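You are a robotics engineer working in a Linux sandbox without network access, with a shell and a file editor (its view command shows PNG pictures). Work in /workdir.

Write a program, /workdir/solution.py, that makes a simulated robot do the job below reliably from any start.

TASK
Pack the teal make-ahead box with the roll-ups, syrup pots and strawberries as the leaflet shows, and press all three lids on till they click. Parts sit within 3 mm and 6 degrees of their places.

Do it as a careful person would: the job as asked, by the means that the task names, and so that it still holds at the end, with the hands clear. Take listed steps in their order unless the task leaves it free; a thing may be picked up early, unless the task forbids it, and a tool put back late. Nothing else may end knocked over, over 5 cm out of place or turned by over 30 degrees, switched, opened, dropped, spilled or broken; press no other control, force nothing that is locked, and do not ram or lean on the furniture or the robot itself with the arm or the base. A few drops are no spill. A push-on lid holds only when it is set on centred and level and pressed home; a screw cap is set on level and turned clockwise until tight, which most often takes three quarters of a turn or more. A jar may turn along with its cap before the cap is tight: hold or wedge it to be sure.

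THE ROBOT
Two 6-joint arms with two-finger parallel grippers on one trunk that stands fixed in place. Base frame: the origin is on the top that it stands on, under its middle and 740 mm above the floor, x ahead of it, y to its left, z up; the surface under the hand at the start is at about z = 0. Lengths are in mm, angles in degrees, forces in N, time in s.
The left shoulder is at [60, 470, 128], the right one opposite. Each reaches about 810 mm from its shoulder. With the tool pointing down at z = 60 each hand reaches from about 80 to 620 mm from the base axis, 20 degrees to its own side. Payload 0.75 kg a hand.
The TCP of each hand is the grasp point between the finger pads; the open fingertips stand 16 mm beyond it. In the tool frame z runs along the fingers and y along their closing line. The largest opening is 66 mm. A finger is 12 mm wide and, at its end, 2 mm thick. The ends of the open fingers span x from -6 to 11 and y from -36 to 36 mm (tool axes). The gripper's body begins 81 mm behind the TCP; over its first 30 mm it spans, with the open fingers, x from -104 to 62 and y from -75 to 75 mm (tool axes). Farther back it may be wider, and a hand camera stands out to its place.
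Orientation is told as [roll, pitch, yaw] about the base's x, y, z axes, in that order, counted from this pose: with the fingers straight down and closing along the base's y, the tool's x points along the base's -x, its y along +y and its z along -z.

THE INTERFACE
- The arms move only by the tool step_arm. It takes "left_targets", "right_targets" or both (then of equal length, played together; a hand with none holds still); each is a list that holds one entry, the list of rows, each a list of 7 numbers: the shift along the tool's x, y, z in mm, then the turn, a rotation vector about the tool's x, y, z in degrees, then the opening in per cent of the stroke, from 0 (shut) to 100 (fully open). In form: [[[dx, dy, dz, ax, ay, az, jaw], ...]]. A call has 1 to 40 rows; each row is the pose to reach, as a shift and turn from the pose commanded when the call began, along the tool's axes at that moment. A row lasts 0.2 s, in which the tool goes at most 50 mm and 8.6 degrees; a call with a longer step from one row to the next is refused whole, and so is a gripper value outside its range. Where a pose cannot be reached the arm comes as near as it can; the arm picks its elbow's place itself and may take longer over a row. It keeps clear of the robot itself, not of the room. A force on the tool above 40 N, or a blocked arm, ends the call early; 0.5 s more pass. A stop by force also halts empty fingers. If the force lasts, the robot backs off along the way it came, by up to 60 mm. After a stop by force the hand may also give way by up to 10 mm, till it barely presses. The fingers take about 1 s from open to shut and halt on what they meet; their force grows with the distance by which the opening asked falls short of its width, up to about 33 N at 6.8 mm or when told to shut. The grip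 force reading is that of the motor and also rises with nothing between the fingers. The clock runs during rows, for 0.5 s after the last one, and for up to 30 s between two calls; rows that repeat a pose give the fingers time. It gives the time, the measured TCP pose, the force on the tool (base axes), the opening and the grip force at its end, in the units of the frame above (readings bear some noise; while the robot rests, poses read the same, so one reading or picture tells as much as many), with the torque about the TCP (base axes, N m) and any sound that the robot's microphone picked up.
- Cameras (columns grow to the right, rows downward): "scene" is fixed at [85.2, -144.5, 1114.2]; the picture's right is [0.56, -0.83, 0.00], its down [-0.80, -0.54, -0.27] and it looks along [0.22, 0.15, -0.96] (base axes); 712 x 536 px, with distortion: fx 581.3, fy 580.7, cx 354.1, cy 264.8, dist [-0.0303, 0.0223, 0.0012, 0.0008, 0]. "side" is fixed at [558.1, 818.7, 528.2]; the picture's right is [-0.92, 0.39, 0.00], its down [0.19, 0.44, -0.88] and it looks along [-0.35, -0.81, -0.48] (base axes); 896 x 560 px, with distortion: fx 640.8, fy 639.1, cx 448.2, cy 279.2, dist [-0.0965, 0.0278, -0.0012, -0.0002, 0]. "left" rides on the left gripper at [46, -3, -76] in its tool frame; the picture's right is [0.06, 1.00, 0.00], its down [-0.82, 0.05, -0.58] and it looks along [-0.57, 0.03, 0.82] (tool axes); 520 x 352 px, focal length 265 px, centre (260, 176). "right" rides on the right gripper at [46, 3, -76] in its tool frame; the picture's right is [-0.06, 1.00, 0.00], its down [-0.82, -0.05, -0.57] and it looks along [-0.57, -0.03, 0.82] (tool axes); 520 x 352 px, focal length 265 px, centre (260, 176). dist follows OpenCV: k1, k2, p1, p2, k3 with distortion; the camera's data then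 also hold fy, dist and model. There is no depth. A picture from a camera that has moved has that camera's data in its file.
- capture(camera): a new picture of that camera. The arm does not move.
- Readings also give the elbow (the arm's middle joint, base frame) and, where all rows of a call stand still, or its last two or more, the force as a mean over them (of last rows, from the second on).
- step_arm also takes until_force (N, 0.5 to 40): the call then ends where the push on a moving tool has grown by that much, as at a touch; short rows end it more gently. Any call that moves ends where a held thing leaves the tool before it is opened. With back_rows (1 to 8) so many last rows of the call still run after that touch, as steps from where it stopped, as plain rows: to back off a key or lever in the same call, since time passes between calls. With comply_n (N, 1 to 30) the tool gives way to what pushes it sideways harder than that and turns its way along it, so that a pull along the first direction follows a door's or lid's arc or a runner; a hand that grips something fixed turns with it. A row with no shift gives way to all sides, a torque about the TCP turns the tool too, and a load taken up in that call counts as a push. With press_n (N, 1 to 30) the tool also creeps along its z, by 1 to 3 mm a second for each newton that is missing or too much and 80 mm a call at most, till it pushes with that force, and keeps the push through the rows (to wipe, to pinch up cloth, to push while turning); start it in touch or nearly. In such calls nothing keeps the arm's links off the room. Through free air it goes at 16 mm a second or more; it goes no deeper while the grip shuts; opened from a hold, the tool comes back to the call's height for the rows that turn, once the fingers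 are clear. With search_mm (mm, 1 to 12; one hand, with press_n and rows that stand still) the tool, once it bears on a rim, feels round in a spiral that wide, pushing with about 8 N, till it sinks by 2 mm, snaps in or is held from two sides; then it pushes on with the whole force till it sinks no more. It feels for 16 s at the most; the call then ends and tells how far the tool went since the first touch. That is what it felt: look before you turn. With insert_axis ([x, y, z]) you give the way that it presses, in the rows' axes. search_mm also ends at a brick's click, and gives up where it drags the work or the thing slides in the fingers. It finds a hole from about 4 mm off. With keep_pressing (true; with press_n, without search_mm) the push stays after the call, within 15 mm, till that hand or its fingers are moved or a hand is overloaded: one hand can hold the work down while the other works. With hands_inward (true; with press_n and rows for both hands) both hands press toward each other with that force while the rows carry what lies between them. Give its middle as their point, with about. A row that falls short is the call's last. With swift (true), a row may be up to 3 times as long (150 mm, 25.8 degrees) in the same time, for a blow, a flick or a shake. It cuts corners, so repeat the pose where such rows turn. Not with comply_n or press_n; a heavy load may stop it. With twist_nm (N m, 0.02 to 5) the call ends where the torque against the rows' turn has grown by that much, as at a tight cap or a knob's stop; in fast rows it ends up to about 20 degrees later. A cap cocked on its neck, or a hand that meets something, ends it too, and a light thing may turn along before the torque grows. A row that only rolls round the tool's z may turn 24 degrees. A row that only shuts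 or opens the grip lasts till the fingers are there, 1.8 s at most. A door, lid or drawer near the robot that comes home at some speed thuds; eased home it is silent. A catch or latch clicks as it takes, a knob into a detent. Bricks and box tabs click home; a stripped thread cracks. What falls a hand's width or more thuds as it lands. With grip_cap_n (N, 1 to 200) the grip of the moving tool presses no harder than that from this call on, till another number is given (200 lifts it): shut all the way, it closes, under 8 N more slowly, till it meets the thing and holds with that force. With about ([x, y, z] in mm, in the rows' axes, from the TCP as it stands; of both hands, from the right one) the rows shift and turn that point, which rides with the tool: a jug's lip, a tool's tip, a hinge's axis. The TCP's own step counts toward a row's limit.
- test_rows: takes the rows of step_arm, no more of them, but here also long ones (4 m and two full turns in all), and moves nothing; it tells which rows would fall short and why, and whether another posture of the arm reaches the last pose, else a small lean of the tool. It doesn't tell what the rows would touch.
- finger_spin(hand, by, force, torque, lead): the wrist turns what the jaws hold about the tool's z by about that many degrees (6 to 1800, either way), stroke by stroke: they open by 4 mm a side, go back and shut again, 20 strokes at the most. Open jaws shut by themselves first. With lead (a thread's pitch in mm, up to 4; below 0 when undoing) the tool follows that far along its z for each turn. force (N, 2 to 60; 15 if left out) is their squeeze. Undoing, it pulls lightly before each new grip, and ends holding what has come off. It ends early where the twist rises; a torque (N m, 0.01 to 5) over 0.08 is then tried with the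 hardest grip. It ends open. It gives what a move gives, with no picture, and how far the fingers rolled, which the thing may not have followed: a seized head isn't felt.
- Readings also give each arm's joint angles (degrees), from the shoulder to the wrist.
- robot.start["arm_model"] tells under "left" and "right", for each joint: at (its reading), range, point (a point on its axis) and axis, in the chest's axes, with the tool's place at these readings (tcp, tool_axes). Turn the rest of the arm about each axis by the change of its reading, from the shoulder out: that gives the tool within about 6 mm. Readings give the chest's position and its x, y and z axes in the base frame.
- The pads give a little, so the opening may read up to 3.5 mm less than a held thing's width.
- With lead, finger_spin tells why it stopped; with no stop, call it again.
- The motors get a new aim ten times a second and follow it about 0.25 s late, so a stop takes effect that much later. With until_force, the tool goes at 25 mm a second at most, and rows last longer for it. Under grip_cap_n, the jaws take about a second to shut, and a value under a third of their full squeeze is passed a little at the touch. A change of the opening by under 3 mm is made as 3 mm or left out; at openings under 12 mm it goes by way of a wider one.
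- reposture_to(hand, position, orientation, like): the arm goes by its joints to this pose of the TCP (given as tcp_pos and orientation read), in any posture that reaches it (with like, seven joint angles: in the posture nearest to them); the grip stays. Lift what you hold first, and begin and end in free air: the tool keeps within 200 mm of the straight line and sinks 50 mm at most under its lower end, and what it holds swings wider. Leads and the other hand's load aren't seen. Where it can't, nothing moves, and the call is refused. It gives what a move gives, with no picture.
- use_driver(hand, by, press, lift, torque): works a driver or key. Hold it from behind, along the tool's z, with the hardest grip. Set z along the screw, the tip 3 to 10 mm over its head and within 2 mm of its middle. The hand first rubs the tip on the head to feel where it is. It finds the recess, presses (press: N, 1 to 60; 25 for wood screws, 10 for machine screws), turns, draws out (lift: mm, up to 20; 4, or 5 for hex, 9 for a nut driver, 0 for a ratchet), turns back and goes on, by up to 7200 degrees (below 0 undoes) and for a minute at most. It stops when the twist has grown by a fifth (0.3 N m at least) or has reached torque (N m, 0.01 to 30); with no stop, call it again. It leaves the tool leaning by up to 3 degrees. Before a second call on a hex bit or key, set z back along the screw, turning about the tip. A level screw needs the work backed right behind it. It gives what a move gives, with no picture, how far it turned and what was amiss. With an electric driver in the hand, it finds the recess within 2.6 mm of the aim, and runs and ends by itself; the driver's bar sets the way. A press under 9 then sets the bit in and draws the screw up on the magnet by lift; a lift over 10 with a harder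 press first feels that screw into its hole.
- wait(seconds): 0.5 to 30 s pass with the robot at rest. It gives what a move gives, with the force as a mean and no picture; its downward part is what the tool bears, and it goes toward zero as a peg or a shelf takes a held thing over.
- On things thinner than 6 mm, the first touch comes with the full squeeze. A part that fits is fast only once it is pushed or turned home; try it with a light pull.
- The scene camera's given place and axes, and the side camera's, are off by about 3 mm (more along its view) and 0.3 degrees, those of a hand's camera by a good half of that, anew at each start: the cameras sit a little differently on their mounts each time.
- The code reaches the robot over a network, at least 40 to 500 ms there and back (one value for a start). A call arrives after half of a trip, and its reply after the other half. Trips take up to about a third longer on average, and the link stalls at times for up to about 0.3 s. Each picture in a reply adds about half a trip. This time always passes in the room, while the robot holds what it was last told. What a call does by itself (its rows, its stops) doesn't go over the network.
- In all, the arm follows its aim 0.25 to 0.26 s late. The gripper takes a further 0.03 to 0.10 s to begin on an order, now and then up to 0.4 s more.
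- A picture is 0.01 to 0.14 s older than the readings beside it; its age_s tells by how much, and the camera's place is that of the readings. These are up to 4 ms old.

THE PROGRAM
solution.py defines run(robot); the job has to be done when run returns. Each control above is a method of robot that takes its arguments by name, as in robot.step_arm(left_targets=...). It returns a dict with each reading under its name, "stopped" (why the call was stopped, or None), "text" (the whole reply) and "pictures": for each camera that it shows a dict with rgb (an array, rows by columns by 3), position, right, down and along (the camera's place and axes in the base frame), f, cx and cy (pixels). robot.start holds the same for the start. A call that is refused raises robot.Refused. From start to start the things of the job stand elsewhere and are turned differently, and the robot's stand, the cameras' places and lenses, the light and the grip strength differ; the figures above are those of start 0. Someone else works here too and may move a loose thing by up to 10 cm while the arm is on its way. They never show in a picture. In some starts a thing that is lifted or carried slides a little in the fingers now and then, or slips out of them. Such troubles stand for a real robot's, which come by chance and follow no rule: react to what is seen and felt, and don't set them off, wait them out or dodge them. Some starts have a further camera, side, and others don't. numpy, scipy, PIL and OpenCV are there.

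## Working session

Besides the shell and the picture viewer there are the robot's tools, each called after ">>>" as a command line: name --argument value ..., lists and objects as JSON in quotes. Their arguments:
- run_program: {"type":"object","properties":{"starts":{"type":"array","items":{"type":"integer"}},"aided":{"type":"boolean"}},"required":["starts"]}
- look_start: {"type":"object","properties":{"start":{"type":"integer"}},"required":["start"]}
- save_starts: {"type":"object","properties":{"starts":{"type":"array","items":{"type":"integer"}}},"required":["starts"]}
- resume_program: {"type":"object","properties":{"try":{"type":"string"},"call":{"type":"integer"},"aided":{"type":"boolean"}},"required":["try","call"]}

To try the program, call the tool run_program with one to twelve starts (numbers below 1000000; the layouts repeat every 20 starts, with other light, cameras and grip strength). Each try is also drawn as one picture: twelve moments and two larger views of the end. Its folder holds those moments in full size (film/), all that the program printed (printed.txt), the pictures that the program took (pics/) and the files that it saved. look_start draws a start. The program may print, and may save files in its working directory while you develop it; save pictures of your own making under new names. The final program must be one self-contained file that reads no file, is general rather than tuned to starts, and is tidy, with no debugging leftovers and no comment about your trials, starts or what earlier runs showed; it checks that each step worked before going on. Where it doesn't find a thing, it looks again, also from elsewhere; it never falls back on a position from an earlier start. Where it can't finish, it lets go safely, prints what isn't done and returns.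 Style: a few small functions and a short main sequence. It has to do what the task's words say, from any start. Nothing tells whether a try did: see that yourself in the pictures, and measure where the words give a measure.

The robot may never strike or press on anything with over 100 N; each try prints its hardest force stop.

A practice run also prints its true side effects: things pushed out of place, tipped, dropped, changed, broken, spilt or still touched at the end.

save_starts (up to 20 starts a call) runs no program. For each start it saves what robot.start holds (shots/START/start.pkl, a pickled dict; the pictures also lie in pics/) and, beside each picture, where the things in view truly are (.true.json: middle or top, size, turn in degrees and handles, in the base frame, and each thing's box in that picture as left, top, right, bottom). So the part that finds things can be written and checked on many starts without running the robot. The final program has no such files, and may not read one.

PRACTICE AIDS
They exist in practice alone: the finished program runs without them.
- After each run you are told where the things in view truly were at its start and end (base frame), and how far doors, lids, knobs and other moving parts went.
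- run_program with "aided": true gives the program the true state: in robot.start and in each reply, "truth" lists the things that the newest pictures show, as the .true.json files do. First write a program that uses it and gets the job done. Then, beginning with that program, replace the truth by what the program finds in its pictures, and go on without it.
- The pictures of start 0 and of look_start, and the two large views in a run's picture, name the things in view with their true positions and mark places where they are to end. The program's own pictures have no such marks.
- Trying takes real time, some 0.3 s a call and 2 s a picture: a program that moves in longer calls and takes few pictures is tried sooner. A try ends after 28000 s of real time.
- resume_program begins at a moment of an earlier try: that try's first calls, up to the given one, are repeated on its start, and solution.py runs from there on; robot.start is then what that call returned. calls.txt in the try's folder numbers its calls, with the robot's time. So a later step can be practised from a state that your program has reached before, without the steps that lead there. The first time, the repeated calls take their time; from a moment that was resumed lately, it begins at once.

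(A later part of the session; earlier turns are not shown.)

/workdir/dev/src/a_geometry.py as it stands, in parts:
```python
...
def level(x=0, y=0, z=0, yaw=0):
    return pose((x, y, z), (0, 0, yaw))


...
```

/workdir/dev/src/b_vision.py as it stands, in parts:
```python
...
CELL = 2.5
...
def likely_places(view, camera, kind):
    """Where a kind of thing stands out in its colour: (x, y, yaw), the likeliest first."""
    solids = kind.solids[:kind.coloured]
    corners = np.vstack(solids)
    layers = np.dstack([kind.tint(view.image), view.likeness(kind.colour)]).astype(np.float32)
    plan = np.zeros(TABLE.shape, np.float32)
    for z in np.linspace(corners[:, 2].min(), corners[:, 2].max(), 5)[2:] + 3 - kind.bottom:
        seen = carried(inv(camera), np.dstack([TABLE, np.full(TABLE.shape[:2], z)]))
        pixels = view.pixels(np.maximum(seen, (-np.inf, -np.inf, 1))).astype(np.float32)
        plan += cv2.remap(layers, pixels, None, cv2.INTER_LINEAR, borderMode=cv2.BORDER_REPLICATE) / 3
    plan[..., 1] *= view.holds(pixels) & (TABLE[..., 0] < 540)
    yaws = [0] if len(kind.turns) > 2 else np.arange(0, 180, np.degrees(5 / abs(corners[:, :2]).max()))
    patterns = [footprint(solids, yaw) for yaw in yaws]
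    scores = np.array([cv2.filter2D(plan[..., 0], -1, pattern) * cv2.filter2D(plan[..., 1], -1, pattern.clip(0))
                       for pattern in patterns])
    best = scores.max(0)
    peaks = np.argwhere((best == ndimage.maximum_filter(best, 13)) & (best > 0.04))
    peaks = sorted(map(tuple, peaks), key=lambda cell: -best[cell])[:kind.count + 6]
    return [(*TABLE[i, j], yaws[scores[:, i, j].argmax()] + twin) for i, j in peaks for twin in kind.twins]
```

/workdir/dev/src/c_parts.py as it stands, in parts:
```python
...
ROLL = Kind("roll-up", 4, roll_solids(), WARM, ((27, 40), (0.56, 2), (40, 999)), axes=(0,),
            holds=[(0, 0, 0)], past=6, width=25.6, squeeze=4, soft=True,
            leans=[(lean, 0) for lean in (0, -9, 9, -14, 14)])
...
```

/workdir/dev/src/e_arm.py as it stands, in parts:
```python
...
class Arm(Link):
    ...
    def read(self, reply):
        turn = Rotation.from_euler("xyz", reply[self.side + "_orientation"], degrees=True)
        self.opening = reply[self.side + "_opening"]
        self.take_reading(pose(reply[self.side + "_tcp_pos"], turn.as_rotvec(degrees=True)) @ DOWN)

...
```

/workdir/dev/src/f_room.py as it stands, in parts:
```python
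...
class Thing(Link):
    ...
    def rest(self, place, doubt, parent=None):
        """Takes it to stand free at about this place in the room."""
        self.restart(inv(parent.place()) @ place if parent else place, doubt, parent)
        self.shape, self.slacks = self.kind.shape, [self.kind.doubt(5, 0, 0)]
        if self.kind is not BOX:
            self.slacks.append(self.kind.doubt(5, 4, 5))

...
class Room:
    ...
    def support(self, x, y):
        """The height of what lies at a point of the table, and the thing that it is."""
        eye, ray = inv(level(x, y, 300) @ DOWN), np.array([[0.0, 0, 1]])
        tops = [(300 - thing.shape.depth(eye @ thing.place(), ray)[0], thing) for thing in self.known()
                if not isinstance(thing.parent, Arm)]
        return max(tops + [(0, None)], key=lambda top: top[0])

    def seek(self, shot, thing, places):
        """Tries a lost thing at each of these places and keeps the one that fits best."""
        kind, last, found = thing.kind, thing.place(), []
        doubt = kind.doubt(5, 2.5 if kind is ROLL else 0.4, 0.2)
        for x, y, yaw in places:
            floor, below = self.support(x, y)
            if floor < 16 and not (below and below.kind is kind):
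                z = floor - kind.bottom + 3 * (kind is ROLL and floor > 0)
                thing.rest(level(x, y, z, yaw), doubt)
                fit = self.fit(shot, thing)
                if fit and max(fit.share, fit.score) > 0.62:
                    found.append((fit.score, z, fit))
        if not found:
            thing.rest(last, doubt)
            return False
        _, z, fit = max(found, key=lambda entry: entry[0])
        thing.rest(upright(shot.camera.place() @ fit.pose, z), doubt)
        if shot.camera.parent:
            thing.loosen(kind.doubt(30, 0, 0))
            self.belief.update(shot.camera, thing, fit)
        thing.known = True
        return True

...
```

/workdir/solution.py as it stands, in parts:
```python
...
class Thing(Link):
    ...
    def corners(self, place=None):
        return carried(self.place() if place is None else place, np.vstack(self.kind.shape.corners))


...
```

```bash
cd /workdir; cat dev/x2.py; cat dev/r2.py dev/r4.py; cat dev/dbg.py dev/lv.py; cat dev/survey.py; ls runs
```

```text
def hand(x, y, z, yaw=0, pitch=0):
    return level(x, y, z, yaw) @ pose(turn=(0, pitch, 0)) @ DOWN


def viewpoint(side, target, yaw, slant, distance, above=12):
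    """The tool pose whose camera looks at target along the heading yaw, slant degrees off the plumb line."""
    camera = level(*target, yaw) @ pose(turn=(0, -slant, 0)) @ pose((0, 0, distance))
    return camera @ pose(turn=(0, 35 - above, 0)) @ DOWN @ pose(-MOUNTS[side][:3, 3])


def travel(arm, goal, height=100, **options):
    z = max(height, min(arm.pose[2, 3], goal[2, 3]))
    goals = [raised(T, z - T[2, 3]) for T in (arm.pose, goal) if T[2, 3] < z - 3]
    return arm.move(*goals, goal, **options)


def truth_line(kind, box=None):
    out = []
    B = [true_pose(t) for t in DBG['truth'] if t['name'] == 'make-ahead box']
    for t in DBG['truth']:
        if NAMES.get(t['name']) is kind:
            out.append(show(inv(B[0]) @ true_pose(t) if B else true_pose(t)) + ' t%s' % t['tilt'])
    print('   TRUE in box', kind.name, *out)


class Job:
    def __init__(self, robot):
        self.room = room = Room(robot); self.robot = robot
        self.L, self.R = L, R = room.arms['left'], room.arms['right']
        L.move(hand(250, 330, 220, -30), jaw=66); R.move(hand(250, -300, 220, 30), jaw=66)
        for side in room.arms: room.calibrate_mount(side)
        from_truth(room); room.look('scene')
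        self.box = [t for t in room.things if t.kind is BOX][0]
        self.done = []

    def other(self, arm): return self.L if arm is self.R else self.R

    def calibrate(self):
        room, box = self.room, self.box
        for arm, s in ((self.L, -1), (self.R, 1)):
            c = box.place()[:3, 3] + (0, 0, 30); base = np.degrees(np.arctan2(c[1] - SHOULDERS[arm.side][1], c[0] - 60))
            for dy, slant, dist in ((0, 35, 320), (-40, 42, 290), (40, 42, 290)):
                T = viewpoint(arm.side, c, base + dy, slant, dist)
                if arm.strain(T) < 1: arm.move(T); room.look(arm.side)
            arm.move(hand(280, c[1] - 320 * s, 200, 0)); room.look(arm.side)

    def watch(self, arm):
        c = self.box.place()[:3, 3] + (0, 0, 55)
        travel(arm, viewpoint(arm.side, c, -110 if arm is self.L else 110, 58, 350), jaw=66)

    def take(self, arm, thing, G, margin=16):
        room, kind = self.room, thing.kind
        travel(arm, raised(thing.place() @ G, 95) @ pose((35, 0, 0)), jaw=66); room.look(arm.side, thing)
        top = kind.height - (G @ pose((0, 0, 16)))[2, 3]
        arm.move(raised(thing.place() @ G, max(top + 22, 45))); room.look(arm.side, thing)
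        arm.move(raised(thing.place() @ G, top + 5), jaw=kind.width + margin, pace=8)
        arm.move(thing.place() @ G, pace=6)
        arm.set_jaw(0, grip_cap_n=kind.squeeze)
        off = twist(inv(arm.place()) @ thing.place() @ G) * (1, 0, 1, 0, 1, 0)
        A = adjoint(G @ pose((3, 0, 16 - kind.past)))
        thing.restart(nudged(np.eye(4), off) @ inv(G), A @ variances(.7, .15, .7, .4, 1, .3) @ A.T, arm)
        thing.slack = A @ variances(4, .3, 4, 1, 6, 1) @ A.T
        print('TOOK', kind.name, 'opening', arm.opening, 'off', off)

    def release(self, arm, thing, margin, rise=60):
        arm.set_jaw(thing.kind.width + margin)
        thing.restart(thing.place(), variances(1.5, 1.5, 1.5, 1, 1, 1.5)); thing.slack = NUDGED
        arm.move(arm.pose @ pose((0, 0, -rise)), pace=8, touch=True)

    def place_box(self):
        room, box = self.room, self.box
        shift = [t for t in room.things if t.kind is SHORT][0].place()[1, 3] + 225
        goal = level(195, 5 + .7 * shift, 0, -90)
        opts = [(max(arm.strain(raised(T @ G, 50)) for T in (box.place(), goal)), arm, G) for arm in (self.L, self.R)
                for G in [pose((0, -183 * k, 0)) @ pose(BOX.hold) @ level(yaw=f) @ pose(-np.array(BOX.hold)) @ BOX.grip(0) for k in (0, 1) for f in (0, 180)]]
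        st, arm, G = min(opts, key=lambda o: o[0]); print('strain', st, arm.side)
        self.take(arm, box, G, 20)
        arm.move(raised(arm.pose, 32), raised(goal @ G, 32), pace=8, touch=True)
        arm.move(goal @ G, pace=4, touch=True)
        self.release(arm, box, 18)
        box.restart(goal, variances(4, 4, .3, .15, .15, 2))
        for a in (arm, self.other(arm)):
            self.watch(a); room.look(a.side, box)

    def wiggle(self, arm, goal, radius, yaw):
        wrist = goal @ pose((0, 0, -199.8))
        a = np.arange(1, 13) * 2 * np.pi / 10; r = np.degrees(radius / 240) * np.r_[.5, np.ones(9), .5, 0]
        goals = [wrist @ pose(turn=(k * np.sin(t), k * np.cos(t), yaw * (k > 0) * np.sin(1.5 * t))) @ pose((0, 0, 199.8)) for t, k in zip(a, r)]
        arm.move(*goals, touch=True)

    def put(self, arm, kind, target, lean=0, meet=8, margin=7, clear=62, drop=0):
        """meet: height over the seat where it can first touch"""
        room, box = self.room, self.box; other = self.other(arm)
        thing = min((t for t in room.things if t.kind is kind and t not in self.done), key=lambda t: norm(t.place()[:3, 3] - box.place()[:3, 3]))
        opts = []
        for f in (0, 180):
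            G = kind.grip(f, lean)
            for t in kind.turns:
                P, Q = thing.place() @ level(yaw=t) @ G, box.place() @ target @ G
                pts = carried(P, np.vstack([np.linspace(a[:4], a[4:8], 6).reshape(-1, 3) for a in both_fingers(FINGER, min(66, kind.width + 16))]))
                gap = min(o.kind.shape.gap(carried(inv(o.place()), pts)) for o in room.things if o is not thing)
                opts.append((max(arm.strain(raised(P, 50)), arm.strain(raised(Q, 60))) + .003 * (abs(arm.readings_for(P)[0][5]) + abs(arm.readings_for(Q)[0][5])) + max(0, 8 - gap) * .2, G, t, gap))
        c, G, t, gap = min(opts, key=lambda o: o[0]); print('=====', kind.name, 'cost', round(c, 2), 'turn', t, 'gap', round(gap, 1))
        G = level(yaw=t) @ G; target = target @ level(yaw=-t)
        self.take(arm, thing, G)
        up = clear + 8 - thing.place()[2, 3]
        arm.move(raised(arm.pose, 25), pace=6, touch=True); room.look(arm.side, thing)
        goal = lambda: box.place() @ target @ inv(thing.pose)
        arm.move(raised(arm.pose, up - 25), raised(goal(), clear + 12 - target[2, 3]), pace=20)
        room.look(other.side, thing, box); room.look(arm.side, thing, box)
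        print('   in hand', twist(thing.pose @ G))
        hs = [h for h in (clear - target[2, 3], meet + 14, meet + 8, meet + 3) if h <= clear - target[2, 3]]
        for h in hs:
            arm.move(raised(goal(), h), pace=5)
        room.look(other.side, thing, box); room.look(arm.side, thing, box); truth_line(kind)
        print('   est in box', show(inv(box.place()) @ thing.place()))
        if kind in (LONG, SHORT):
            for k, r in enumerate((0, 1, 1.5, 2.2, 3, 3)):
                T = raised(goal(), meet - 10)
                if r: self.wiggle(arm, T, r, r * .5)
                else: arm.move(T, pace=3, touch=True)
                if arm.miss(T)[2] < 4.5: break
            print('   WIGGLES', k)
        arm.move(raised(goal(), drop - 2), pace=4, touch=True)
        room.look(other.side, thing, box); room.look(arm.side, thing, box); truth_line(kind)
        self.release(arm, thing, margin)
        arm.move(raised(box.place() @ target @ G, 85) @ pose((25, 0, 0)), jaw=66); room.look(arm.side, thing, box)
        print('PLACED', kind.name, twist(inv(box.place() @ target) @ thing.place())); truth_line(kind)
        self.done.append(thing)
        return thing, G

    def press(self, arm, thing, G, force):
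        top = level(*carried(thing.place(), (0, 0, thing.kind.height)), heading(thing.place() @ G) + 180) @ DOWN @ pose((-3, 0, -16))
        arm.move(raised(top, 25), jaw=10); arm.move(raised(top, 8), pace=5); arm.move(raised(top, 3), pace=5); arm.move(raised(top, -3), pace=3, touch=True)
        before = arm.read_pose
        arm.send([arm.aim] * 25, press_n=force); print(arm.reply['text'])
        self.room.look(self.other(arm).side, thing)
        arm.send([arm.aim @ pose((0, 0, -20))] * 2); arm.send([arm.aim @ pose((0, 0, -60))] * 2)
        arm.way[1:3] = -1; arm.learn_lag(300)
        arm.move(raised(top, 85) @ pose((25, 0, 0)), jaw=66); self.room.look(arm.side, thing, self.box); truth_line(thing.kind)


def job(robot):
    J = Job(robot); L, R = J.L, J.R
    J.calibrate(); J.place_box()
    J.put(R, LONG, level(9, 0, 3, 90), meet=39.5, margin=12)
    J.put(R, SHORT, level(61.5, 0, 3), meet=39.5, margin=12)
    J.watch(R)
    J.put(L, RACK, level(-53.7, 0, 3), meet=5, margin=12)
    for y, lean in ((64.15, 14), (26.1, -9), (-64.15, -14), (-26.1, 9)):
        J.put(L, ROLL, level(-53.7, y, 6), lean, meet=10)
    for y in (47, -47): J.put(L, POT, level(83.5, y, 3), meet=8)
    J.watch(L)
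    for y in (47, -47):
        t, G = J.put(R, CAP, level(83.5, y, 28), meet=8)
        J.press(R, t, G, 20)
    J.watch(R)
    for y in (47, -47): J.put(L, BERRY, level(36.8, y, 3, 90), meet=10, drop=5)
    J.watch(L)
    t, G = J.put(R, LID, level(0, 0, 47), meet=9, clear=70, margin=12)
    J.press(R, t, G, 25)
    J.watch(R)


def run(robot):
    try: job(robot)
    finally: dump()
import sys, time; sys.path.insert(0,'dev')
from c1 import *
NAMES.update({'box lid tray':TRAY,'roll-up tray':TRAY})
class Replay:
    def __init__(s, run):
        s.start, s.out = pickle.load(open(glob.glob(f'runs/{run}/survey.pkl')[0],'rb')); s.k=0
    def capture(s, camera):
        o=s.out[s.k]; p=dict(o['pic']); p['rgb']=cv2.imdecode(p['rgb'],1); return dict(pictures={camera:p})
def truth(rb):
    seen={}
    for o in rb.out:
        t=o['truth']; t=t['things'] if isinstance(t,dict) else t
        for x in t:
            if x['name'] in NAMES: seen[(x['name'],tuple(np.round(np.array(x['centre'])/8)))]=x
    return list(seen.values())
def report(room, tr, only=None):
    out=[]
    for t in room.things:
        if only is not None and t not in only: continue
        if not t.known: out.append(f'{t.kind.name} MISSING'); continue
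        c=[x for x in tr if NAMES[x['name']] is t.kind]
        if not c: continue
        P=t.place(); x=min(c,key=lambda x:norm(np.array(x['centre'][:2])-P[:2,3])); e=P[:2,3]-x['centre'][:2]
        y=0 if t.kind.turns is ROUND else wrap(heading(P)-x['yaw'],360/len(t.kind.turns))
        if norm(e)>9 or abs(y)>4: out.append(f'{t.kind.name} ERR {e.round()} {y:.0f}')
    return out
def go(run, k, name):
    rb=Replay(run); room=Room(rb); rb.k=k
    for s,a in room.arms.items(): a.take_reading(rb.out[k]['arms'][s][0]); a.opening=rb.out[k]['arms'][s][1]
    return rb, room
if __name__=='__main__':
    for f in sorted(glob.glob('runs/01[14-9]_*/survey.pkl')):
        run=f.split('/')[1]; rb,room=go(run,0,'scene'); t0=time.time(); room.look('scene',*room.things)
        print(run, '%.1fs'%(time.time()-t0), report(room,truth(rb)))
import sys, time; sys.path.insert(0,'dev')
from r2 import *
kinds=[KIND[n] for n in sys.argv[1].split(',')]; k=int(sys.argv[2]) if len(sys.argv)>2 else 0
ims=[]
for f in sorted(glob.glob('runs/01[14-9]_*/survey.pkl')):
    run=f.split('/')[1]; rb,room=go(run,k,'scene'); tr=truth(rb); shot=room.capture(rb.out[k]['name'])
    room.look(rb.out[k]['name'],*[t for t in room.things if t.kind is TRAY])
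    for kind in kinds:
        t=[t for t in room.things if t.kind is kind][0]; line=[]; t.known=False
        for x,y,yaw in likely_places(shot.view,shot.camera.place(),kind):
            c=min(norm(np.array(q['centre'][:2])-(x,y)) for q in tr if NAMES[q['name']] is kind); sh=[]
            for flip in [0]:
                t.rest(level(x,y,room.support(x,y)[0]-kind.bottom,yaw+flip),kind.doubt(5,.4,.2)); ft=room.fit(shot,t); sh.append('-' if ft is None else f'{ft.share:.2f}/{ft.score:.2f}')
            line.append(('*' if c<25 else '')+f'({x:.0f},{y:.0f},{yaw:.0f}) '+' '.join(sh))
        print(run,kind.name,' '.join(line))
        lk=shot.view.likeness(kind.colour); ims.append(np.hstack([cv2.resize(shot.view.image.clip(0,255).astype(np.uint8)[:,:,::-1],None,fx=.6,fy=.6),cv2.resize(np.dstack([lk*255]*3).astype(np.uint8),None,fx=.6,fy=.6)]))
tile(ims[:8],2)


# ================================================================ development only
import os, pickle, time
np.set_printoptions(precision=2, suppress=True, linewidth=200)
NAMES = {'make-ahead box': BOX, 'long divider': LONG, 'short divider': SHORT, 'roll-up rack': RACK, 'french toast roll-up': ROLL,
         'syrup pot': POT, 'syrup pot lid': CAP, 'garnish strawberry': BERRY, 'make-ahead box lid': LID}
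DBG = dict(n=0, log=[], fits=[], truth=None, room=None)
def truth_of(r):
    t = r.get('truth')
    return None if t is None else (t['things'] if isinstance(t, dict) else t)
def true_pose(t):
    k = NAMES[t['name']]
    return level(t['centre'][0], t['centre'][1], t['centre'][2] - k.height / 2, t['yaw'])
def show(T): return '(%.1f %.1f %.1f | %.1f tilt %.1f)' % (*T[:3, 3], heading(T), np.degrees(np.arccos(min(1, abs(T[2, 2])))))
_send = Arm.send
def send(self, aims, **o):
    ok = _send(self, aims, **o); r = self.reply; s = self.side
    extra = [l for l in r['text'].split('\n') if l and not l.startswith(('left_', 'right_', 'chest', 'clock', 'left joints', 'right joints'))]
    print(f"\n  t={r['clock']:.0f} {s[0]} {show(self.pose)} o{self.opening} F{r[s + '_contact_force']} g{r[s + '_grasp_force']}", o or '', r['stopped'] or '', extra or '', end='')
    DBG['log'].append(dict(kind='move', side=s, r={k: v for k, v in r.items() if k != 'pictures'}, aim=self.aim, way=self.way.copy(), pose=self.pose))
    return ok
Arm.send = send
_move = Arm.move
def move(self, *goals, **o):
    ok = _move(self, *goals, **o); print(' miss', self.miss(goals[-1]).round(1), end=''); DBG['log'][-1]['goal'] = goals[-1]; DBG['log'][-1]['opt'] = o; return ok
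Arm.move = move
def capture(self, name):
    r = self.robot.capture(camera=name); DBG['truth'] = truth_of(r); DBG['pic'] = r['pictures'][name]; DBG['room'] = self
    return _capture_from(self, r, name)
class _Fake:
    def __init__(s, r): s.r = r
    def capture(s, camera): return s.r
_capture = Room.capture
def _capture_from(self, r, name):
    real, self.robot = self.robot, _Fake(r)
    try: return _capture(self, name)
    finally: self.robot = real
Room.capture = capture
_observe = Room.observe
def observe(self, camera, view, thing, covers, slack=None):
    before = thing.place(); ok = _observe(self, camera, view, thing, covers, slack)
    if ok is not None: DBG['fits'].append((thing, ok, twist(inv(before) @ thing.place())))
    return ok
Room.observe = observe
_look = Room.look
def look(self, name, *a, **k):
    DBG['fits'] = []; t0 = time.process_time(); out = _look(self, name, *a, **k); DBG['n'] += 1
    cam = self.cameras[name]; txt = []
    for thing, ok, d in DBG['fits']:
        s = f"{thing.kind.name}{'' if ok else ' NO'}"
        if abs(d).max() > 1.2: s += ' d' + str(d.round(1))
        c = [true_pose(t) for t in DBG['truth'] or [] if NAMES.get(t['name']) is thing.kind]
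        if c:
            P = thing.place(); T = min(c, key=lambda T: norm(T[:3, 3] - P[:3, 3])); e = P[:3, 3] - T[:3, 3]
            y = 0 if thing.kind.turns is ROUND else wrap(heading(P) - heading(T), 360 / len(thing.kind.turns))
            if abs(e).max() > 2.5 or abs(y) > 2: s += ' ERR(%.1f %.1f %.1f|%.1f)' % (*e, y)
        if s != thing.kind.name: txt.append(s)
    print(f"\nLOOK {DBG['n']} {name} {time.process_time() - t0:.1f}s:", '; '.join(txt))
    ok, jpg = cv2.imencode('.png', DBG['pic']['rgb'][:, :, ::-1])
    DBG['log'].append(dict(kind='look', n=DBG['n'], name=name, png=jpg, pic={k: v for k, v in DBG['pic'].items() if k != 'rgb'}, cam=cam.place(), truth=DBG['truth'],
                           things=[(t.kind.name, t.place(), t.parent.side if t.parent else None, {a: b for a, b, _ in DBG['fits']}.get(t)) for t in self.things],
                           arms={s: (a.place(), a.opening, a.angles, a.errors, self.cameras[s].pose) for s, a in self.arms.items()}))
    return out
Room.look = look
def dump(): pickle.dump(DBG['log'], open('log.pkl', 'wb'))
def from_truth(room):
    rng = np.random.default_rng(0); tr = truth_of(room.robot.capture(camera='scene'))
    for t in tr:
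        if t['name'] in NAMES:
            k = NAMES[t['name']]; T = true_pose(t); T[2, 3] = 9.2 if k is ROLL else 0 if T[2, 3] < 2 else 4.3
            room.things.append(Thing(room.belief, k, T @ level(*rng.normal(0, 2, 2), 0, rng.normal(0, 1)), variances(4, 4, .4, .2, .2, .1 if k.turns is ROUND else 3)))
"""lv.py RUN n,n,n cols scale [raw] [crop=x,y,w,h]  : overlays of logged looks (turned upright)"""
import sys, pickle, glob
import numpy as np, cv2
np.set_printoptions(precision=2, suppress=True, linewidth=220)
for f in sorted(glob.glob('/workdir/dev/src/*.py')): exec(compile(open(f).read(), f, 'exec'))
KIND = {k.name: k for k in list(globals().values()) if isinstance(k, Kind)}
def loadlog(run): return pickle.load(open(glob.glob(f'/workdir/runs/{run}*/log.pkl')[0], 'rb'))
def looks(run): return {l['n']: l for l in loadlog(run) if l['kind'] == 'look'}
def picture(l): return {**l['pic'], 'rgb': cv2.imdecode(l['png'], 1)[:, :, ::-1].copy()}
def tile(ims, cols, out='/workdir/w/s.png'):
    ims = list(ims); h = max(i.shape[0] for i in ims); w = max(i.shape[1] for i in ims)
    ims = [np.pad(i, ((0, h - i.shape[0]), (0, w - i.shape[1]), (0, 0))) for i in ims]
    while len(ims) % cols: ims.append(np.zeros_like(ims[0]))
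    cv2.imwrite(out, np.vstack([np.hstack(ims[i:i + cols]) for i in range(0, len(ims), cols)]))
def coversof(l):
    back = inv(l['cam']); c = [(KIND[n].shape, back @ T, .7) for n, T, *_ in l['things']]
    return c + [(Shape(both_fingers(FINGER, a[1]) + HAND, 3), back @ a[0], 1.) for a in l['arms'].values()]
def overlay(l, scale=1.5, raw=False, gamma=.8, crop=None):
    v = View(picture(l)); src = picture(l)['rgb'] if l['name'] != 'scene' else v.image
    im = cv2.resize((255 * np.clip(src / 255, 0, 1) ** gamma).astype(np.uint8)[:, :, ::-1], None, fx=scale, fy=scale, interpolation=cv2.INTER_CUBIC)
    if not raw:
        cov = coversof(l); oks = [t[3] for t in l['things']] + ['f', 'f']
        for k, (sh, T, _) in enumerate(cov):
            o = Outline(v, sh, T, cov[:k] + cov[k + 1:]); col = {True: (0, 255, 0), False: (0, 0, 255), None: (255, 128, 0), 'f': (255, 0, 255)}[oks[k] if oks[k] in (None, 'f') else bool(oks[k])]
            for p in o.pixels: cv2.circle(im, tuple(np.round(((p + .5) * scale - .5) * 4).astype(int)), 3, col, -1, shift=2)
    if l['name'] != 'scene': im = im[::-1, ::-1].copy()
    if crop: x, y, w, h = (int(c * scale) for c in crop); im = im[y:y + h, x:x + w].copy()
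    cv2.putText(im, f"{l['n']} {l['name']}", (5, 20), 0, .7, (0, 255, 255), 2)
    return im
if __name__ == '__main__':
    L = looks(sys.argv[1]); ns = [n for part in sys.argv[2].split(',') for n in range(int(part.split('-')[0]), int(part.split('-')[-1]) + 1)]
    crop = [list(map(int, a[5:].split(','))) for a in sys.argv if a.startswith('crop=')]; g = [float(a[2:]) for a in sys.argv if a.startswith('g=')]
    tile([overlay(L[n], float(sys.argv[4]), 'raw' in sys.argv, g[0] if g else .8, crop[0] if crop else None) for n in ns if n in L], int(sys.argv[3]))


def run(robot):
    import pickle
    room = Room(robot); out = []
    def snap(name):
        r = robot.capture(camera=name); p = dict(r['pictures'][name]); p['rgb'] = cv2.imencode('.png', p['rgb'])[1]
        out.append(dict(name=name, pic=p, truth=r.get('truth'), arms={s: (a.read_pose, a.opening) for s, a in room.arms.items()}))
    L, R = room.arms['left'], room.arms['right']
    for a, s in ((L, 1), (R, -1)): a.travel(level(250, 490 * s, 250, -50 * s) @ DOWN)
    for n in ('scene', 'left', 'right'): snap(n)
    for a, s in ((L, 1), (R, -1)):
        for x, y in ((380, 340), (350, 60), (170, 230)):
            t = (x, y * s, 10); T = a.viewpoint(t, a.bearing(t), 28, 330)
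            try: a.travel(T)
            except Setback as e: print('SETBACK', e)
            snap(a.side)
        a.travel(level(250, 490 * s, 250, -50 * s) @ DOWN)
    st = {k: v for k, v in robot.start.items() if k != 'pictures'}
    st['pictures'] = {n: {**p, 'rgb': p['rgb'][:8, :8]} for n, p in robot.start['pictures'].items()}
    pickle.dump((st, out), open('survey.pkl', 'wb'))
002_start7
003_start7
004_start7
005_start12
006_start12
007_start13
008_start13
009_start13
010_start13
011_start0
011_start1
012_start0
013_start11
014_start22
014_start23
014_start24
014_start25
014_start26
014_start27
014_start28
014_start29
014_start30
```

View /workdir/start0/pics/000_scene.png

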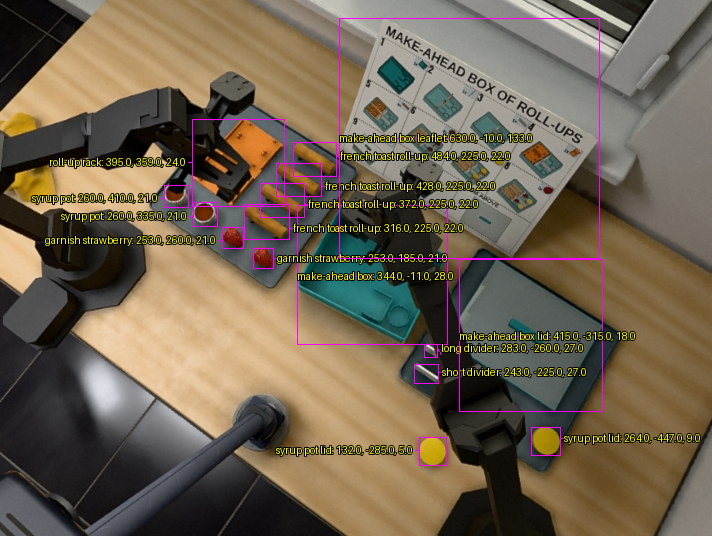

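```bash
cd /workdir; cat dev/c1.py | head -30; time python3 dev/r2.py
```

```text
import sys; sys.path.insert(0,'dev')
from lv import *
import json
NAMES = {'make-ahead box': BOX, 'long divider': LONG, 'short divider': SHORT, 'roll-up rack': RACK, 'french toast roll-up': ROLL,
         'syrup pot': POT, 'syrup pot lid': CAP, 'garnish strawberry': BERRY, 'make-ahead box lid': LID}
def shot(s):
    st=pickle.load(open(f'shots/{s}/start.pkl','rb')); t=json.load(open(glob.glob(f'shots/{s}/**/*scene.true.json',recursive=True)[0])); return st,(t['things'] if isinstance(t,dict) else t)
def campose(p): return pose(p['position'],Rotation.from_matrix(np.c_[p['right'],p['down'],p['along']]).as_rotvec(degrees=True))
def rectify(v,C,z,cell=2):
    X,Y=np.meshgrid(np.arange(560,0,-cell),np.arange(640,-560,-cell),indexing='ij')
    return v.colours(v.pixels(carried(inv(C),np.stack([X,Y,0*X+z],-1))))
if __name__=='__main__':
    ims=[]
    for s in map(int,sys.argv[1].split(',')):
        st,t=shot(s); p=st['pictures']['scene']; v=View(p); im=rectify(v,campose(p),15)
        w=im.reshape(-1,3); w=w[(w[:,0]>w[:,2]*1.1)&(w.mean(1)>80)]; print(s,np.median(w,0))
        ims.append(im[:,:,::-1].clip(0,255).astype(np.uint8))
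    tile(ims,3)
011_start0 9.0s ['tray MISSING', 'strawberry ERR [-0. -0.] -5', 'strawberry ERR [-0. -0.] -5', 'syrup pot MISSING', 'syrup pot MISSING']
011_start1 8.8s ['tray MISSING', 'strawberry ERR [1. 0.] -4', 'strawberry ERR [1. 1.] -4', 'short divider ERR [-137.  -71.] -40', 'syrup pot MISSING', 'syrup pot MISSING']
014_start23 9.0s ['tray MISSING', 'syrup pot MISSING', 'syrup pot MISSING']
014_start24 9.8s ['tray MISSING', 'syrup pot ERR [-4. -8.] 0', 'syrup pot MISSING']
014_start25 8.9s ['tray MISSING', 'strawberry ERR [2. 1.] -5', 'strawberry ERR [2. 1.] -6', 'syrup pot MISSING', 'syrup pot MISSING']
014_start26 9.5s ['tray MISSING', 'box ERR [7. 9.] 0', 'strawberry ERR [-3.  2.] -8', 'syrup pot MISSING', 'syrup pot MISSING']
014_start28 9.7s ['tray MISSING', 'strawberry ERR [ 0. -1.] -10', 'strawberry ERR [ 0. -1.] -10', 'syrup pot MISSING', 'syrup pot MISSING']
014_start30 10.8s ['tray MISSING', 'syrup pot MISSING', 'syrup pot MISSING']
real	1m16.368s
user	1m41.926s
sys	0m0.839s
```

```bash
cd /workdir; time python3 dev/r4.py "tray,syrup pot" 0
```

```text
011_start0 tray *(365,-315,91) 0.95/0.89 *(365,-315,181) 0.63/0.60 (410,-315,91) 0.46/0.44 (410,-315,181) 0.44/0.42 (362,28,91) 0.20/0.20 (362,28,181) 0.21/0.20 (365,-222,91) 0.38/0.36 (365,-222,181) 0.37/0.35 (338,55,76) 0.12/0.12 (338,55,166) 0.10/0.10 (315,162,83) 0.16/0.15 (315,162,173) 0.17/0.16 (318,95,87) 0.09/0.09 (318,95,177) 0.06/0.06 (360,-42,92) 0.31/0.30 (360,-42,182) 0.22/0.21
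011_start0 syrup pot (402,315,0) 0.09/0.14 (362,372,0) 0.06/0.11 (412,360,0) 0.17/0.17 (375,395,0) 0.07/0.07 (350,322,0) 0.05/0.11 (318,322,0) 0.09/0.13 (458,312,0) 0.08/0.11 *(245,415,0) 0.09/0.10
011_start1 tray *(368,-318,89) 0.94/0.92 *(368,-318,179) 0.67/0.63 (410,-318,91) 0.43/0.44 (410,-318,181) 0.36/0.35 (368,-280,91) 0.53/0.52 (368,-280,181) 0.56/0.55 (368,-195,89) 0.37/0.35 (368,-195,179) 0.34/0.33 (365,-62,91) 0.27/0.26 (365,-62,181) 0.23/0.22 (350,-82,98) 0.13/0.13 (350,-82,188) 0.10/0.11 (410,-65,85) 0.37/0.34 (410,-65,175) 0.39/0.36 (365,18,89) 0.34/0.32 (365,18,179) 0.25/0.24
011_start1 syrup pot (390,420,0) 0.17/0.16 (252,188,0) 0.22/0.31 (310,628,0) - (12,582,0) 0.08/0.10 (255,262,0) 0.24/0.28 (390,595,0) - (418,418,0) 0.09/0.10 (415,335,0) 0.04/0.06
014_start23 tray *(362,-312,91) 0.96/0.95 *(362,-312,181) 0.68/0.70 (405,-312,91) 0.43/0.45 (405,-312,181) 0.40/0.43 (362,-248,91) 0.43/0.43 (362,-248,181) 0.44/0.44 (362,-195,91) 0.38/0.40 (362,-195,181) 0.36/0.37 (360,35,89) 0.30/0.29 (360,35,179) 0.31/0.30 (405,35,89) 0.20/0.20 (405,35,179) 0.23/0.23 (360,172,89) 0.45/0.45 (360,172,179) 0.45/0.46 (325,172,91) 0.25/0.24 (325,172,181) 0.25/0.23
014_start23 syrup pot (248,188,0) 0.24/0.28 (248,262,0) 0.24/0.32
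014_start24 tray *(362,-318,91) 0.96/0.94 *(362,-318,181) 0.68/0.68 (405,-318,91) 0.49/0.47 (405,-318,181) 0.46/0.46 (362,-255,91) 0.42/0.43 (362,-255,181) 0.40/0.42 (295,25,87) 0.37/0.36 (295,25,177) 0.39/0.37 (360,22,89) 0.28/0.28 (360,22,179) 0.31/0.30 (158,295,83) 0.22/0.22 (158,295,173) 0.21/0.21 (175,370,80) 0.06/0.06 (175,370,170) 0.06/0.06 (192,450,76) 0.06/0.06 (192,450,166) 0.06/0.06
014_start24 syrup pot (405,-620,0) - (370,218,0) 0.05/0.09 (350,-570,0) 0.04/0.08 *(265,418,0) 0.54/0.59 *(258,318,0) 0.69/0.71
014_start25 tray *(370,-318,91) 0.99/0.96 *(370,-318,181) 0.73/0.73 (368,-282,0) 0.51/0.52 (368,-282,90) 0.59/0.59 (412,-315,91) 0.48/0.47 (412,-315,181) 0.44/0.44 (282,48,176) 0.34/0.34 (282,48,266) 0.34/0.34 (330,-65,85) 0.35/0.33 (330,-65,175) 0.35/0.33 (210,270,0) 0.26/0.26 (210,270,90) 0.29/0.28 (168,305,85) 0.22/0.21 (168,305,175) 0.21/0.19 (165,278,85) 0.10/0.09 (165,278,175) 0.09/0.09
014_start25 syrup pot (388,412,0) 0.24/0.22 (415,335,0) 0.07/0.09 (422,415,0) 0.10/0.12 (475,415,0) 0.10/0.17 (368,342,0) 0.04/0.11 (475,340,0) 0.03/0.10 (252,260,0) 0.28/0.27 *(248,415,0) 0.09/0.11
014_start26 tray *(365,-312,91) 0.97/0.95 *(365,-312,181) 0.67/0.66 (410,-310,92) 0.46/0.44 (410,-310,182) 0.42/0.41 (365,32,92) 0.27/0.28 (365,32,182) 0.27/0.28 (365,-185,89) 0.33/0.33 (365,-185,179) 0.25/0.25 (410,35,92) 0.22/0.25 (410,35,182) 0.23/0.25 (372,-235,107) 0.08/0.08 (372,-235,197) 0.06/0.07 (365,-40,91) 0.24/0.23 (365,-40,181) 0.33/0.31 (320,175,92) 0.27/0.24 (320,175,182) 0.26/0.23
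014_start26 syrup pot (-40,595,0) 0.05/0.08 (392,340,0) 0.04/0.08 (362,422,0) 0.17/0.19 (458,348,0) 0.09/0.12 (455,428,0) 0.14/0.17 (365,235,0) 0.11/0.16
014_start28 tray *(368,-315,91) 0.97/0.97 *(368,-315,181) 0.68/0.68 (410,-315,91) 0.38/0.36 (410,-315,181) 0.40/0.39 (362,60,67) 0.38/0.39 (362,60,157) 0.41/0.42 (370,28,91) 0.16/0.16 (370,28,181) 0.15/0.15 (418,38,69) 0.35/0.38 (418,38,159) 0.38/0.40 (318,72,158) 0.22/0.25 (318,72,248) 0.22/0.25 (380,-68,71) 0.32/0.32 (380,-68,161) 0.34/0.32 (202,290,94) 0.28/0.28 (202,290,184) 0.26/0.25
014_start28 syrup pot (255,185,0) 0.36/0.35 (-40,395,0) 0.11/0.11 (-20,545,0) 0.24/0.28
014_start30 tray *(365,-265,91) 0.92/0.89 *(365,-265,181) 0.69/0.71 (405,-265,91) 0.44/0.44 (405,-265,181) 0.45/0.47 (368,88,91) 0.28/0.28 (368,88,181) 0.29/0.29 (328,88,91) 0.19/0.18 (328,88,181) 0.23/0.22 (322,228,87) 0.19/0.18 (322,228,177) 0.19/0.18 (335,110,76) 0.13/0.13 (335,110,166) 0.12/0.12 (368,-158,0) 0.36/0.36 (368,-158,90) 0.36/0.35 (365,230,0) 0.43/0.41 (365,230,90) 0.43/0.40
014_start30 syrup pot (430,438,0) 0.11/0.13 (432,415,0) 0.15/0.17 (420,470,0) 0.06/0.08 (340,410,0) 0.15/0.17 (388,470,0) 0.14/0.15 (252,315,0) 0.37/0.35 (340,440,0) 0.22/0.18 (475,400,0) 0.09/0.15
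real	0m39.419s
user	0m56.706s
sys	0m1.019s
```

```bash
cd /workdir; python3 - <<'E'
import re
p='dev/src/b_vision.py'; s=open(p).read()
old=s[s.index("    scores = np.array([cv2.filter2D(plan[..., 0]"):s.index("    peaks = sorted(map(tuple")]
new='''    scores = np.array([cv2.filter2D(plan.sum(-1), -1, pattern) * cv2.filter2D(plan[..., 1], -1, pattern.clip(0))
                       for pattern in patterns])
    best, room = scores.max(0), max(13, int(np.ptp(corners[:, :2], axis=0).min() / CELL))
    peaks = np.argwhere((best == ndimage.maximum_filter(best, room)) & (best > 0.04))
'''
s=s.replace(old,new); open(p,'w').write(s)
p='dev/src/f_room.py'; s=open(p).read()
old=s[s.index("            floor, below = self.support(x, y)"):s.index("        if not found:")]
new='''            z = self.floor(x, y) - kind.bottom + 5 * (kind is ROLL and self.floor(x, y) > 0)
            thing.rest(level(x, y, z, yaw), doubt)
            fit = self.fit(shot, thing)
            if fit and max(fit.share, fit.score) > 0.62:
                found.append((fit.score, z, fit))
'''
print(old)
E
time python3 dev/r2.py
```

```text
            floor, below = self.support(x, y)
            if floor < 16 and not (below and below.kind is kind):
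                z = floor - kind.bottom + 3 * (kind is ROLL and floor > 0)
                thing.rest(level(x, y, z, yaw), doubt)
                fit = self.fit(shot, thing)
                if fit and max(fit.share, fit.score) > 0.62:
                    found.append((fit.score, z, fit))

011_start0 9.4s ['tray MISSING', 'strawberry ERR [-0. -0.] -5', 'strawberry ERR [-0. -0.] -5']
011_start1 9.6s ['tray MISSING', 'strawberry ERR [1. 0.] -4', 'strawberry ERR [1. 1.] -4']
014_start23 10.6s ['tray MISSING']
014_start24 12.1s ['tray MISSING', 'syrup pot MISSING']
014_start25 11.5s ['tray MISSING', 'strawberry ERR [2. 1.] -5', 'strawberry ERR [2. 1.] -6']
014_start26 11.8s ['tray MISSING', 'box ERR [7. 9.] 0', 'strawberry ERR [-3.  2.] -8']
014_start28 11.6s ['tray MISSING', 'strawberry ERR [ 0. -1.] -10', 'strawberry ERR [ 0. -1.] -10', 'syrup pot MISSING', 'syrup pot MISSING']
014_start30 10.2s ['tray MISSING']
real	1m27.537s
user	1m44.216s
sys	0m1.054s
```

```bash
cd /workdir; time python3 dev/r4.py "tray,syrup pot" 0 | cut -c1-400
```

```text
011_start0 tray *(365,-315,91) 0.95/0.89 *(365,-315,181) 0.63/0.60 (315,165,83) 0.17/0.16 (315,165,173) 0.16/0.16 (-20,108,0) 0.09/0.09 (-20,108,90) 0.08/0.09 (-22,555,27) 0.05/0.05 (-22,555,117) 0.05/0.05 (598,295,91) 0.20/0.20 (598,295,181) 0.22/0.22
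011_start0 syrup pot *(260,338,0) 0.65/0.71 *(260,415,0) 0.56/0.65 (395,312,0) 0.08/0.11 (370,390,0) 0.08/0.13 (352,318,0) 0.04/0.13 (320,318,0) 0.08/0.14 (425,390,0) 0.14/0.20 (325,395,0) 0.08/0.15
011_start1 tray *(368,-318,91) 0.93/0.91 *(368,-318,181) 0.66/0.63 (365,268,0) 0.47/0.49 (365,268,90) 0.47/0.48 (-25,552,27) 0.07/0.07 (-25,552,117) 0.07/0.07
011_start1 syrup pot *(262,338,0) 0.62/0.73 *(242,428,0) 0.59/0.69 (372,338,0) 0.09/0.18 (378,415,0) 0.08/0.16 (448,420,0) 0.07/0.10 (252,188,0) 0.22/0.31 (405,335,0) 0.08/0.11 (448,332,0) 0.02/0.05
014_start23 tray *(362,-312,91) 0.96/0.95 *(362,-312,181) 0.68/0.70 (360,172,89) 0.45/0.45 (360,172,179) 0.45/0.46 (-18,105,0) 0.07/0.07 (-18,105,90) 0.07/0.07 (598,572,91) 0.08/0.08 (598,572,181) 0.02/0.03
014_start23 syrup pot *(258,340,0) 0.70/0.76 *(238,435,0) 0.53/0.64 (400,375,0) 0.05/0.11 (365,420,0) 0.10/0.15 (438,422,0) 0.07/0.12 (248,188,0) 0.24/0.28 (248,262,0) 0.24/0.32 (368,338,0) 0.06/0.13
014_start24 tray *(362,-318,91) 0.96/0.94 *(362,-318,181) 0.68/0.68 (202,500,13) 0.06/0.07 (202,500,103) 0.04/0.05 (30,105,180) 0.09/0.09 (30,105,270) 0.09/0.09 (300,25,87) 0.37/0.37 (300,25,177) 0.39/0.37 (598,292,91) 0.21/0.21 (598,292,181) 0.22/0.20
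014_start24 syrup pot *(260,332,0) 0.65/0.70 *(268,428,0) 0.51/0.59 (385,332,0) 0.06/0.14 (58,415,0) 0.05/0.15 (405,-620,0) - (472,-528,0) 0.04/0.06 (525,-515,0) 0.04/0.09 (-40,435,0) 0.07/0.12
014_start25 tray *(370,-315,91) 1.00/0.97 *(370,-315,181) 0.69/0.69 (-12,108,178) 0.07/0.07 (-12,108,268) 0.06/0.07 (320,45,178) 0.21/0.23 (320,45,268) 0.22/0.25 (215,502,4) 0.04/0.05 (215,502,94) 0.04/0.05 (592,280,96) 0.12/0.12 (592,280,186) 0.09/0.10 (-18,-438,109) 0.06/0.06 (-18,-438,199) 0.06/0.06
014_start25 syrup pot *(265,340,0) 0.63/0.69 *(265,415,0) 0.53/0.62 (385,410,0) 0.22/0.21 (370,340,0) 0.03/0.13 (412,335,0) 0.04/0.07 (445,418,0) 0.15/0.16 (470,335,0) 0.05/0.11 (252,260,0) 0.28/0.27
014_start26 tray *(365,-310,91) 0.97/0.95 *(365,-310,181) 0.66/0.66 (358,182,2) 0.42/0.41 (358,182,92) 0.41/0.40 (-18,112,0) 0.07/0.07 (-18,112,90) 0.07/0.08
014_start26 syrup pot *(262,338,0) 0.56/0.68 *(238,415,0) 0.57/0.67 (340,422,0) 0.06/0.12 (385,340,0) 0.08/0.14 (415,428,0) 0.13/0.16 (-40,598,0) 0.05/0.05 (432,338,0) 0.03/0.09 (452,345,0) 0.05/0.13
014_start28 tray *(368,-315,91) 0.97/0.97 *(368,-315,181) 0.68/0.68 (35,112,180) 0.07/0.07 (35,112,270) 0.06/0.06 (365,58,69) 0.37/0.40 (365,58,159) 0.40/0.41 (390,595,91) 0.23/0.28 (390,595,181) 0.21/0.28 (205,292,92) 0.29/0.30 (205,292,182) 0.27/0.26 (128,655,134) 0.11/0.12 (128,655,224) 0.11/0.12
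014_start28 syrup pot *(260,415,0) 0.47/0.59 *(260,340,0) 0.47/0.60 (252,185,0) 0.37/0.36 (472,415,0) 0.11/0.18 (440,418,0) 0.13/0.17 (-40,398,0) 0.07/0.09 (-20,545,0) 0.24/0.28
014_start30 tray *(365,-265,91) 0.92/0.89 *(365,-265,181) 0.69/0.71 (320,230,85) 0.17/0.16 (320,230,175) 0.18/0.17 (212,480,94) 0.12/0.12 (212,480,184) 0.12/0.12 (30,108,0) 0.08/0.08 (30,108,90) 0.06/0.06 (590,332,98) 0.09/0.10 (590,332,188) 0.09/0.10
014_start30 syrup pot *(262,470,0) 0.52/0.65 *(262,392,0) 0.58/0.69 (340,468,0) 0.13/0.15 (472,390,0) 0.05/0.13 (335,390,0) 0.07/0.12 (382,470,0) 0.11/0.13 (472,470,0) 0.08/0.15 (412,388,0) 0.04/0.10
real	0m43.543s
user	0m56.617s
sys	0m1.249s
```

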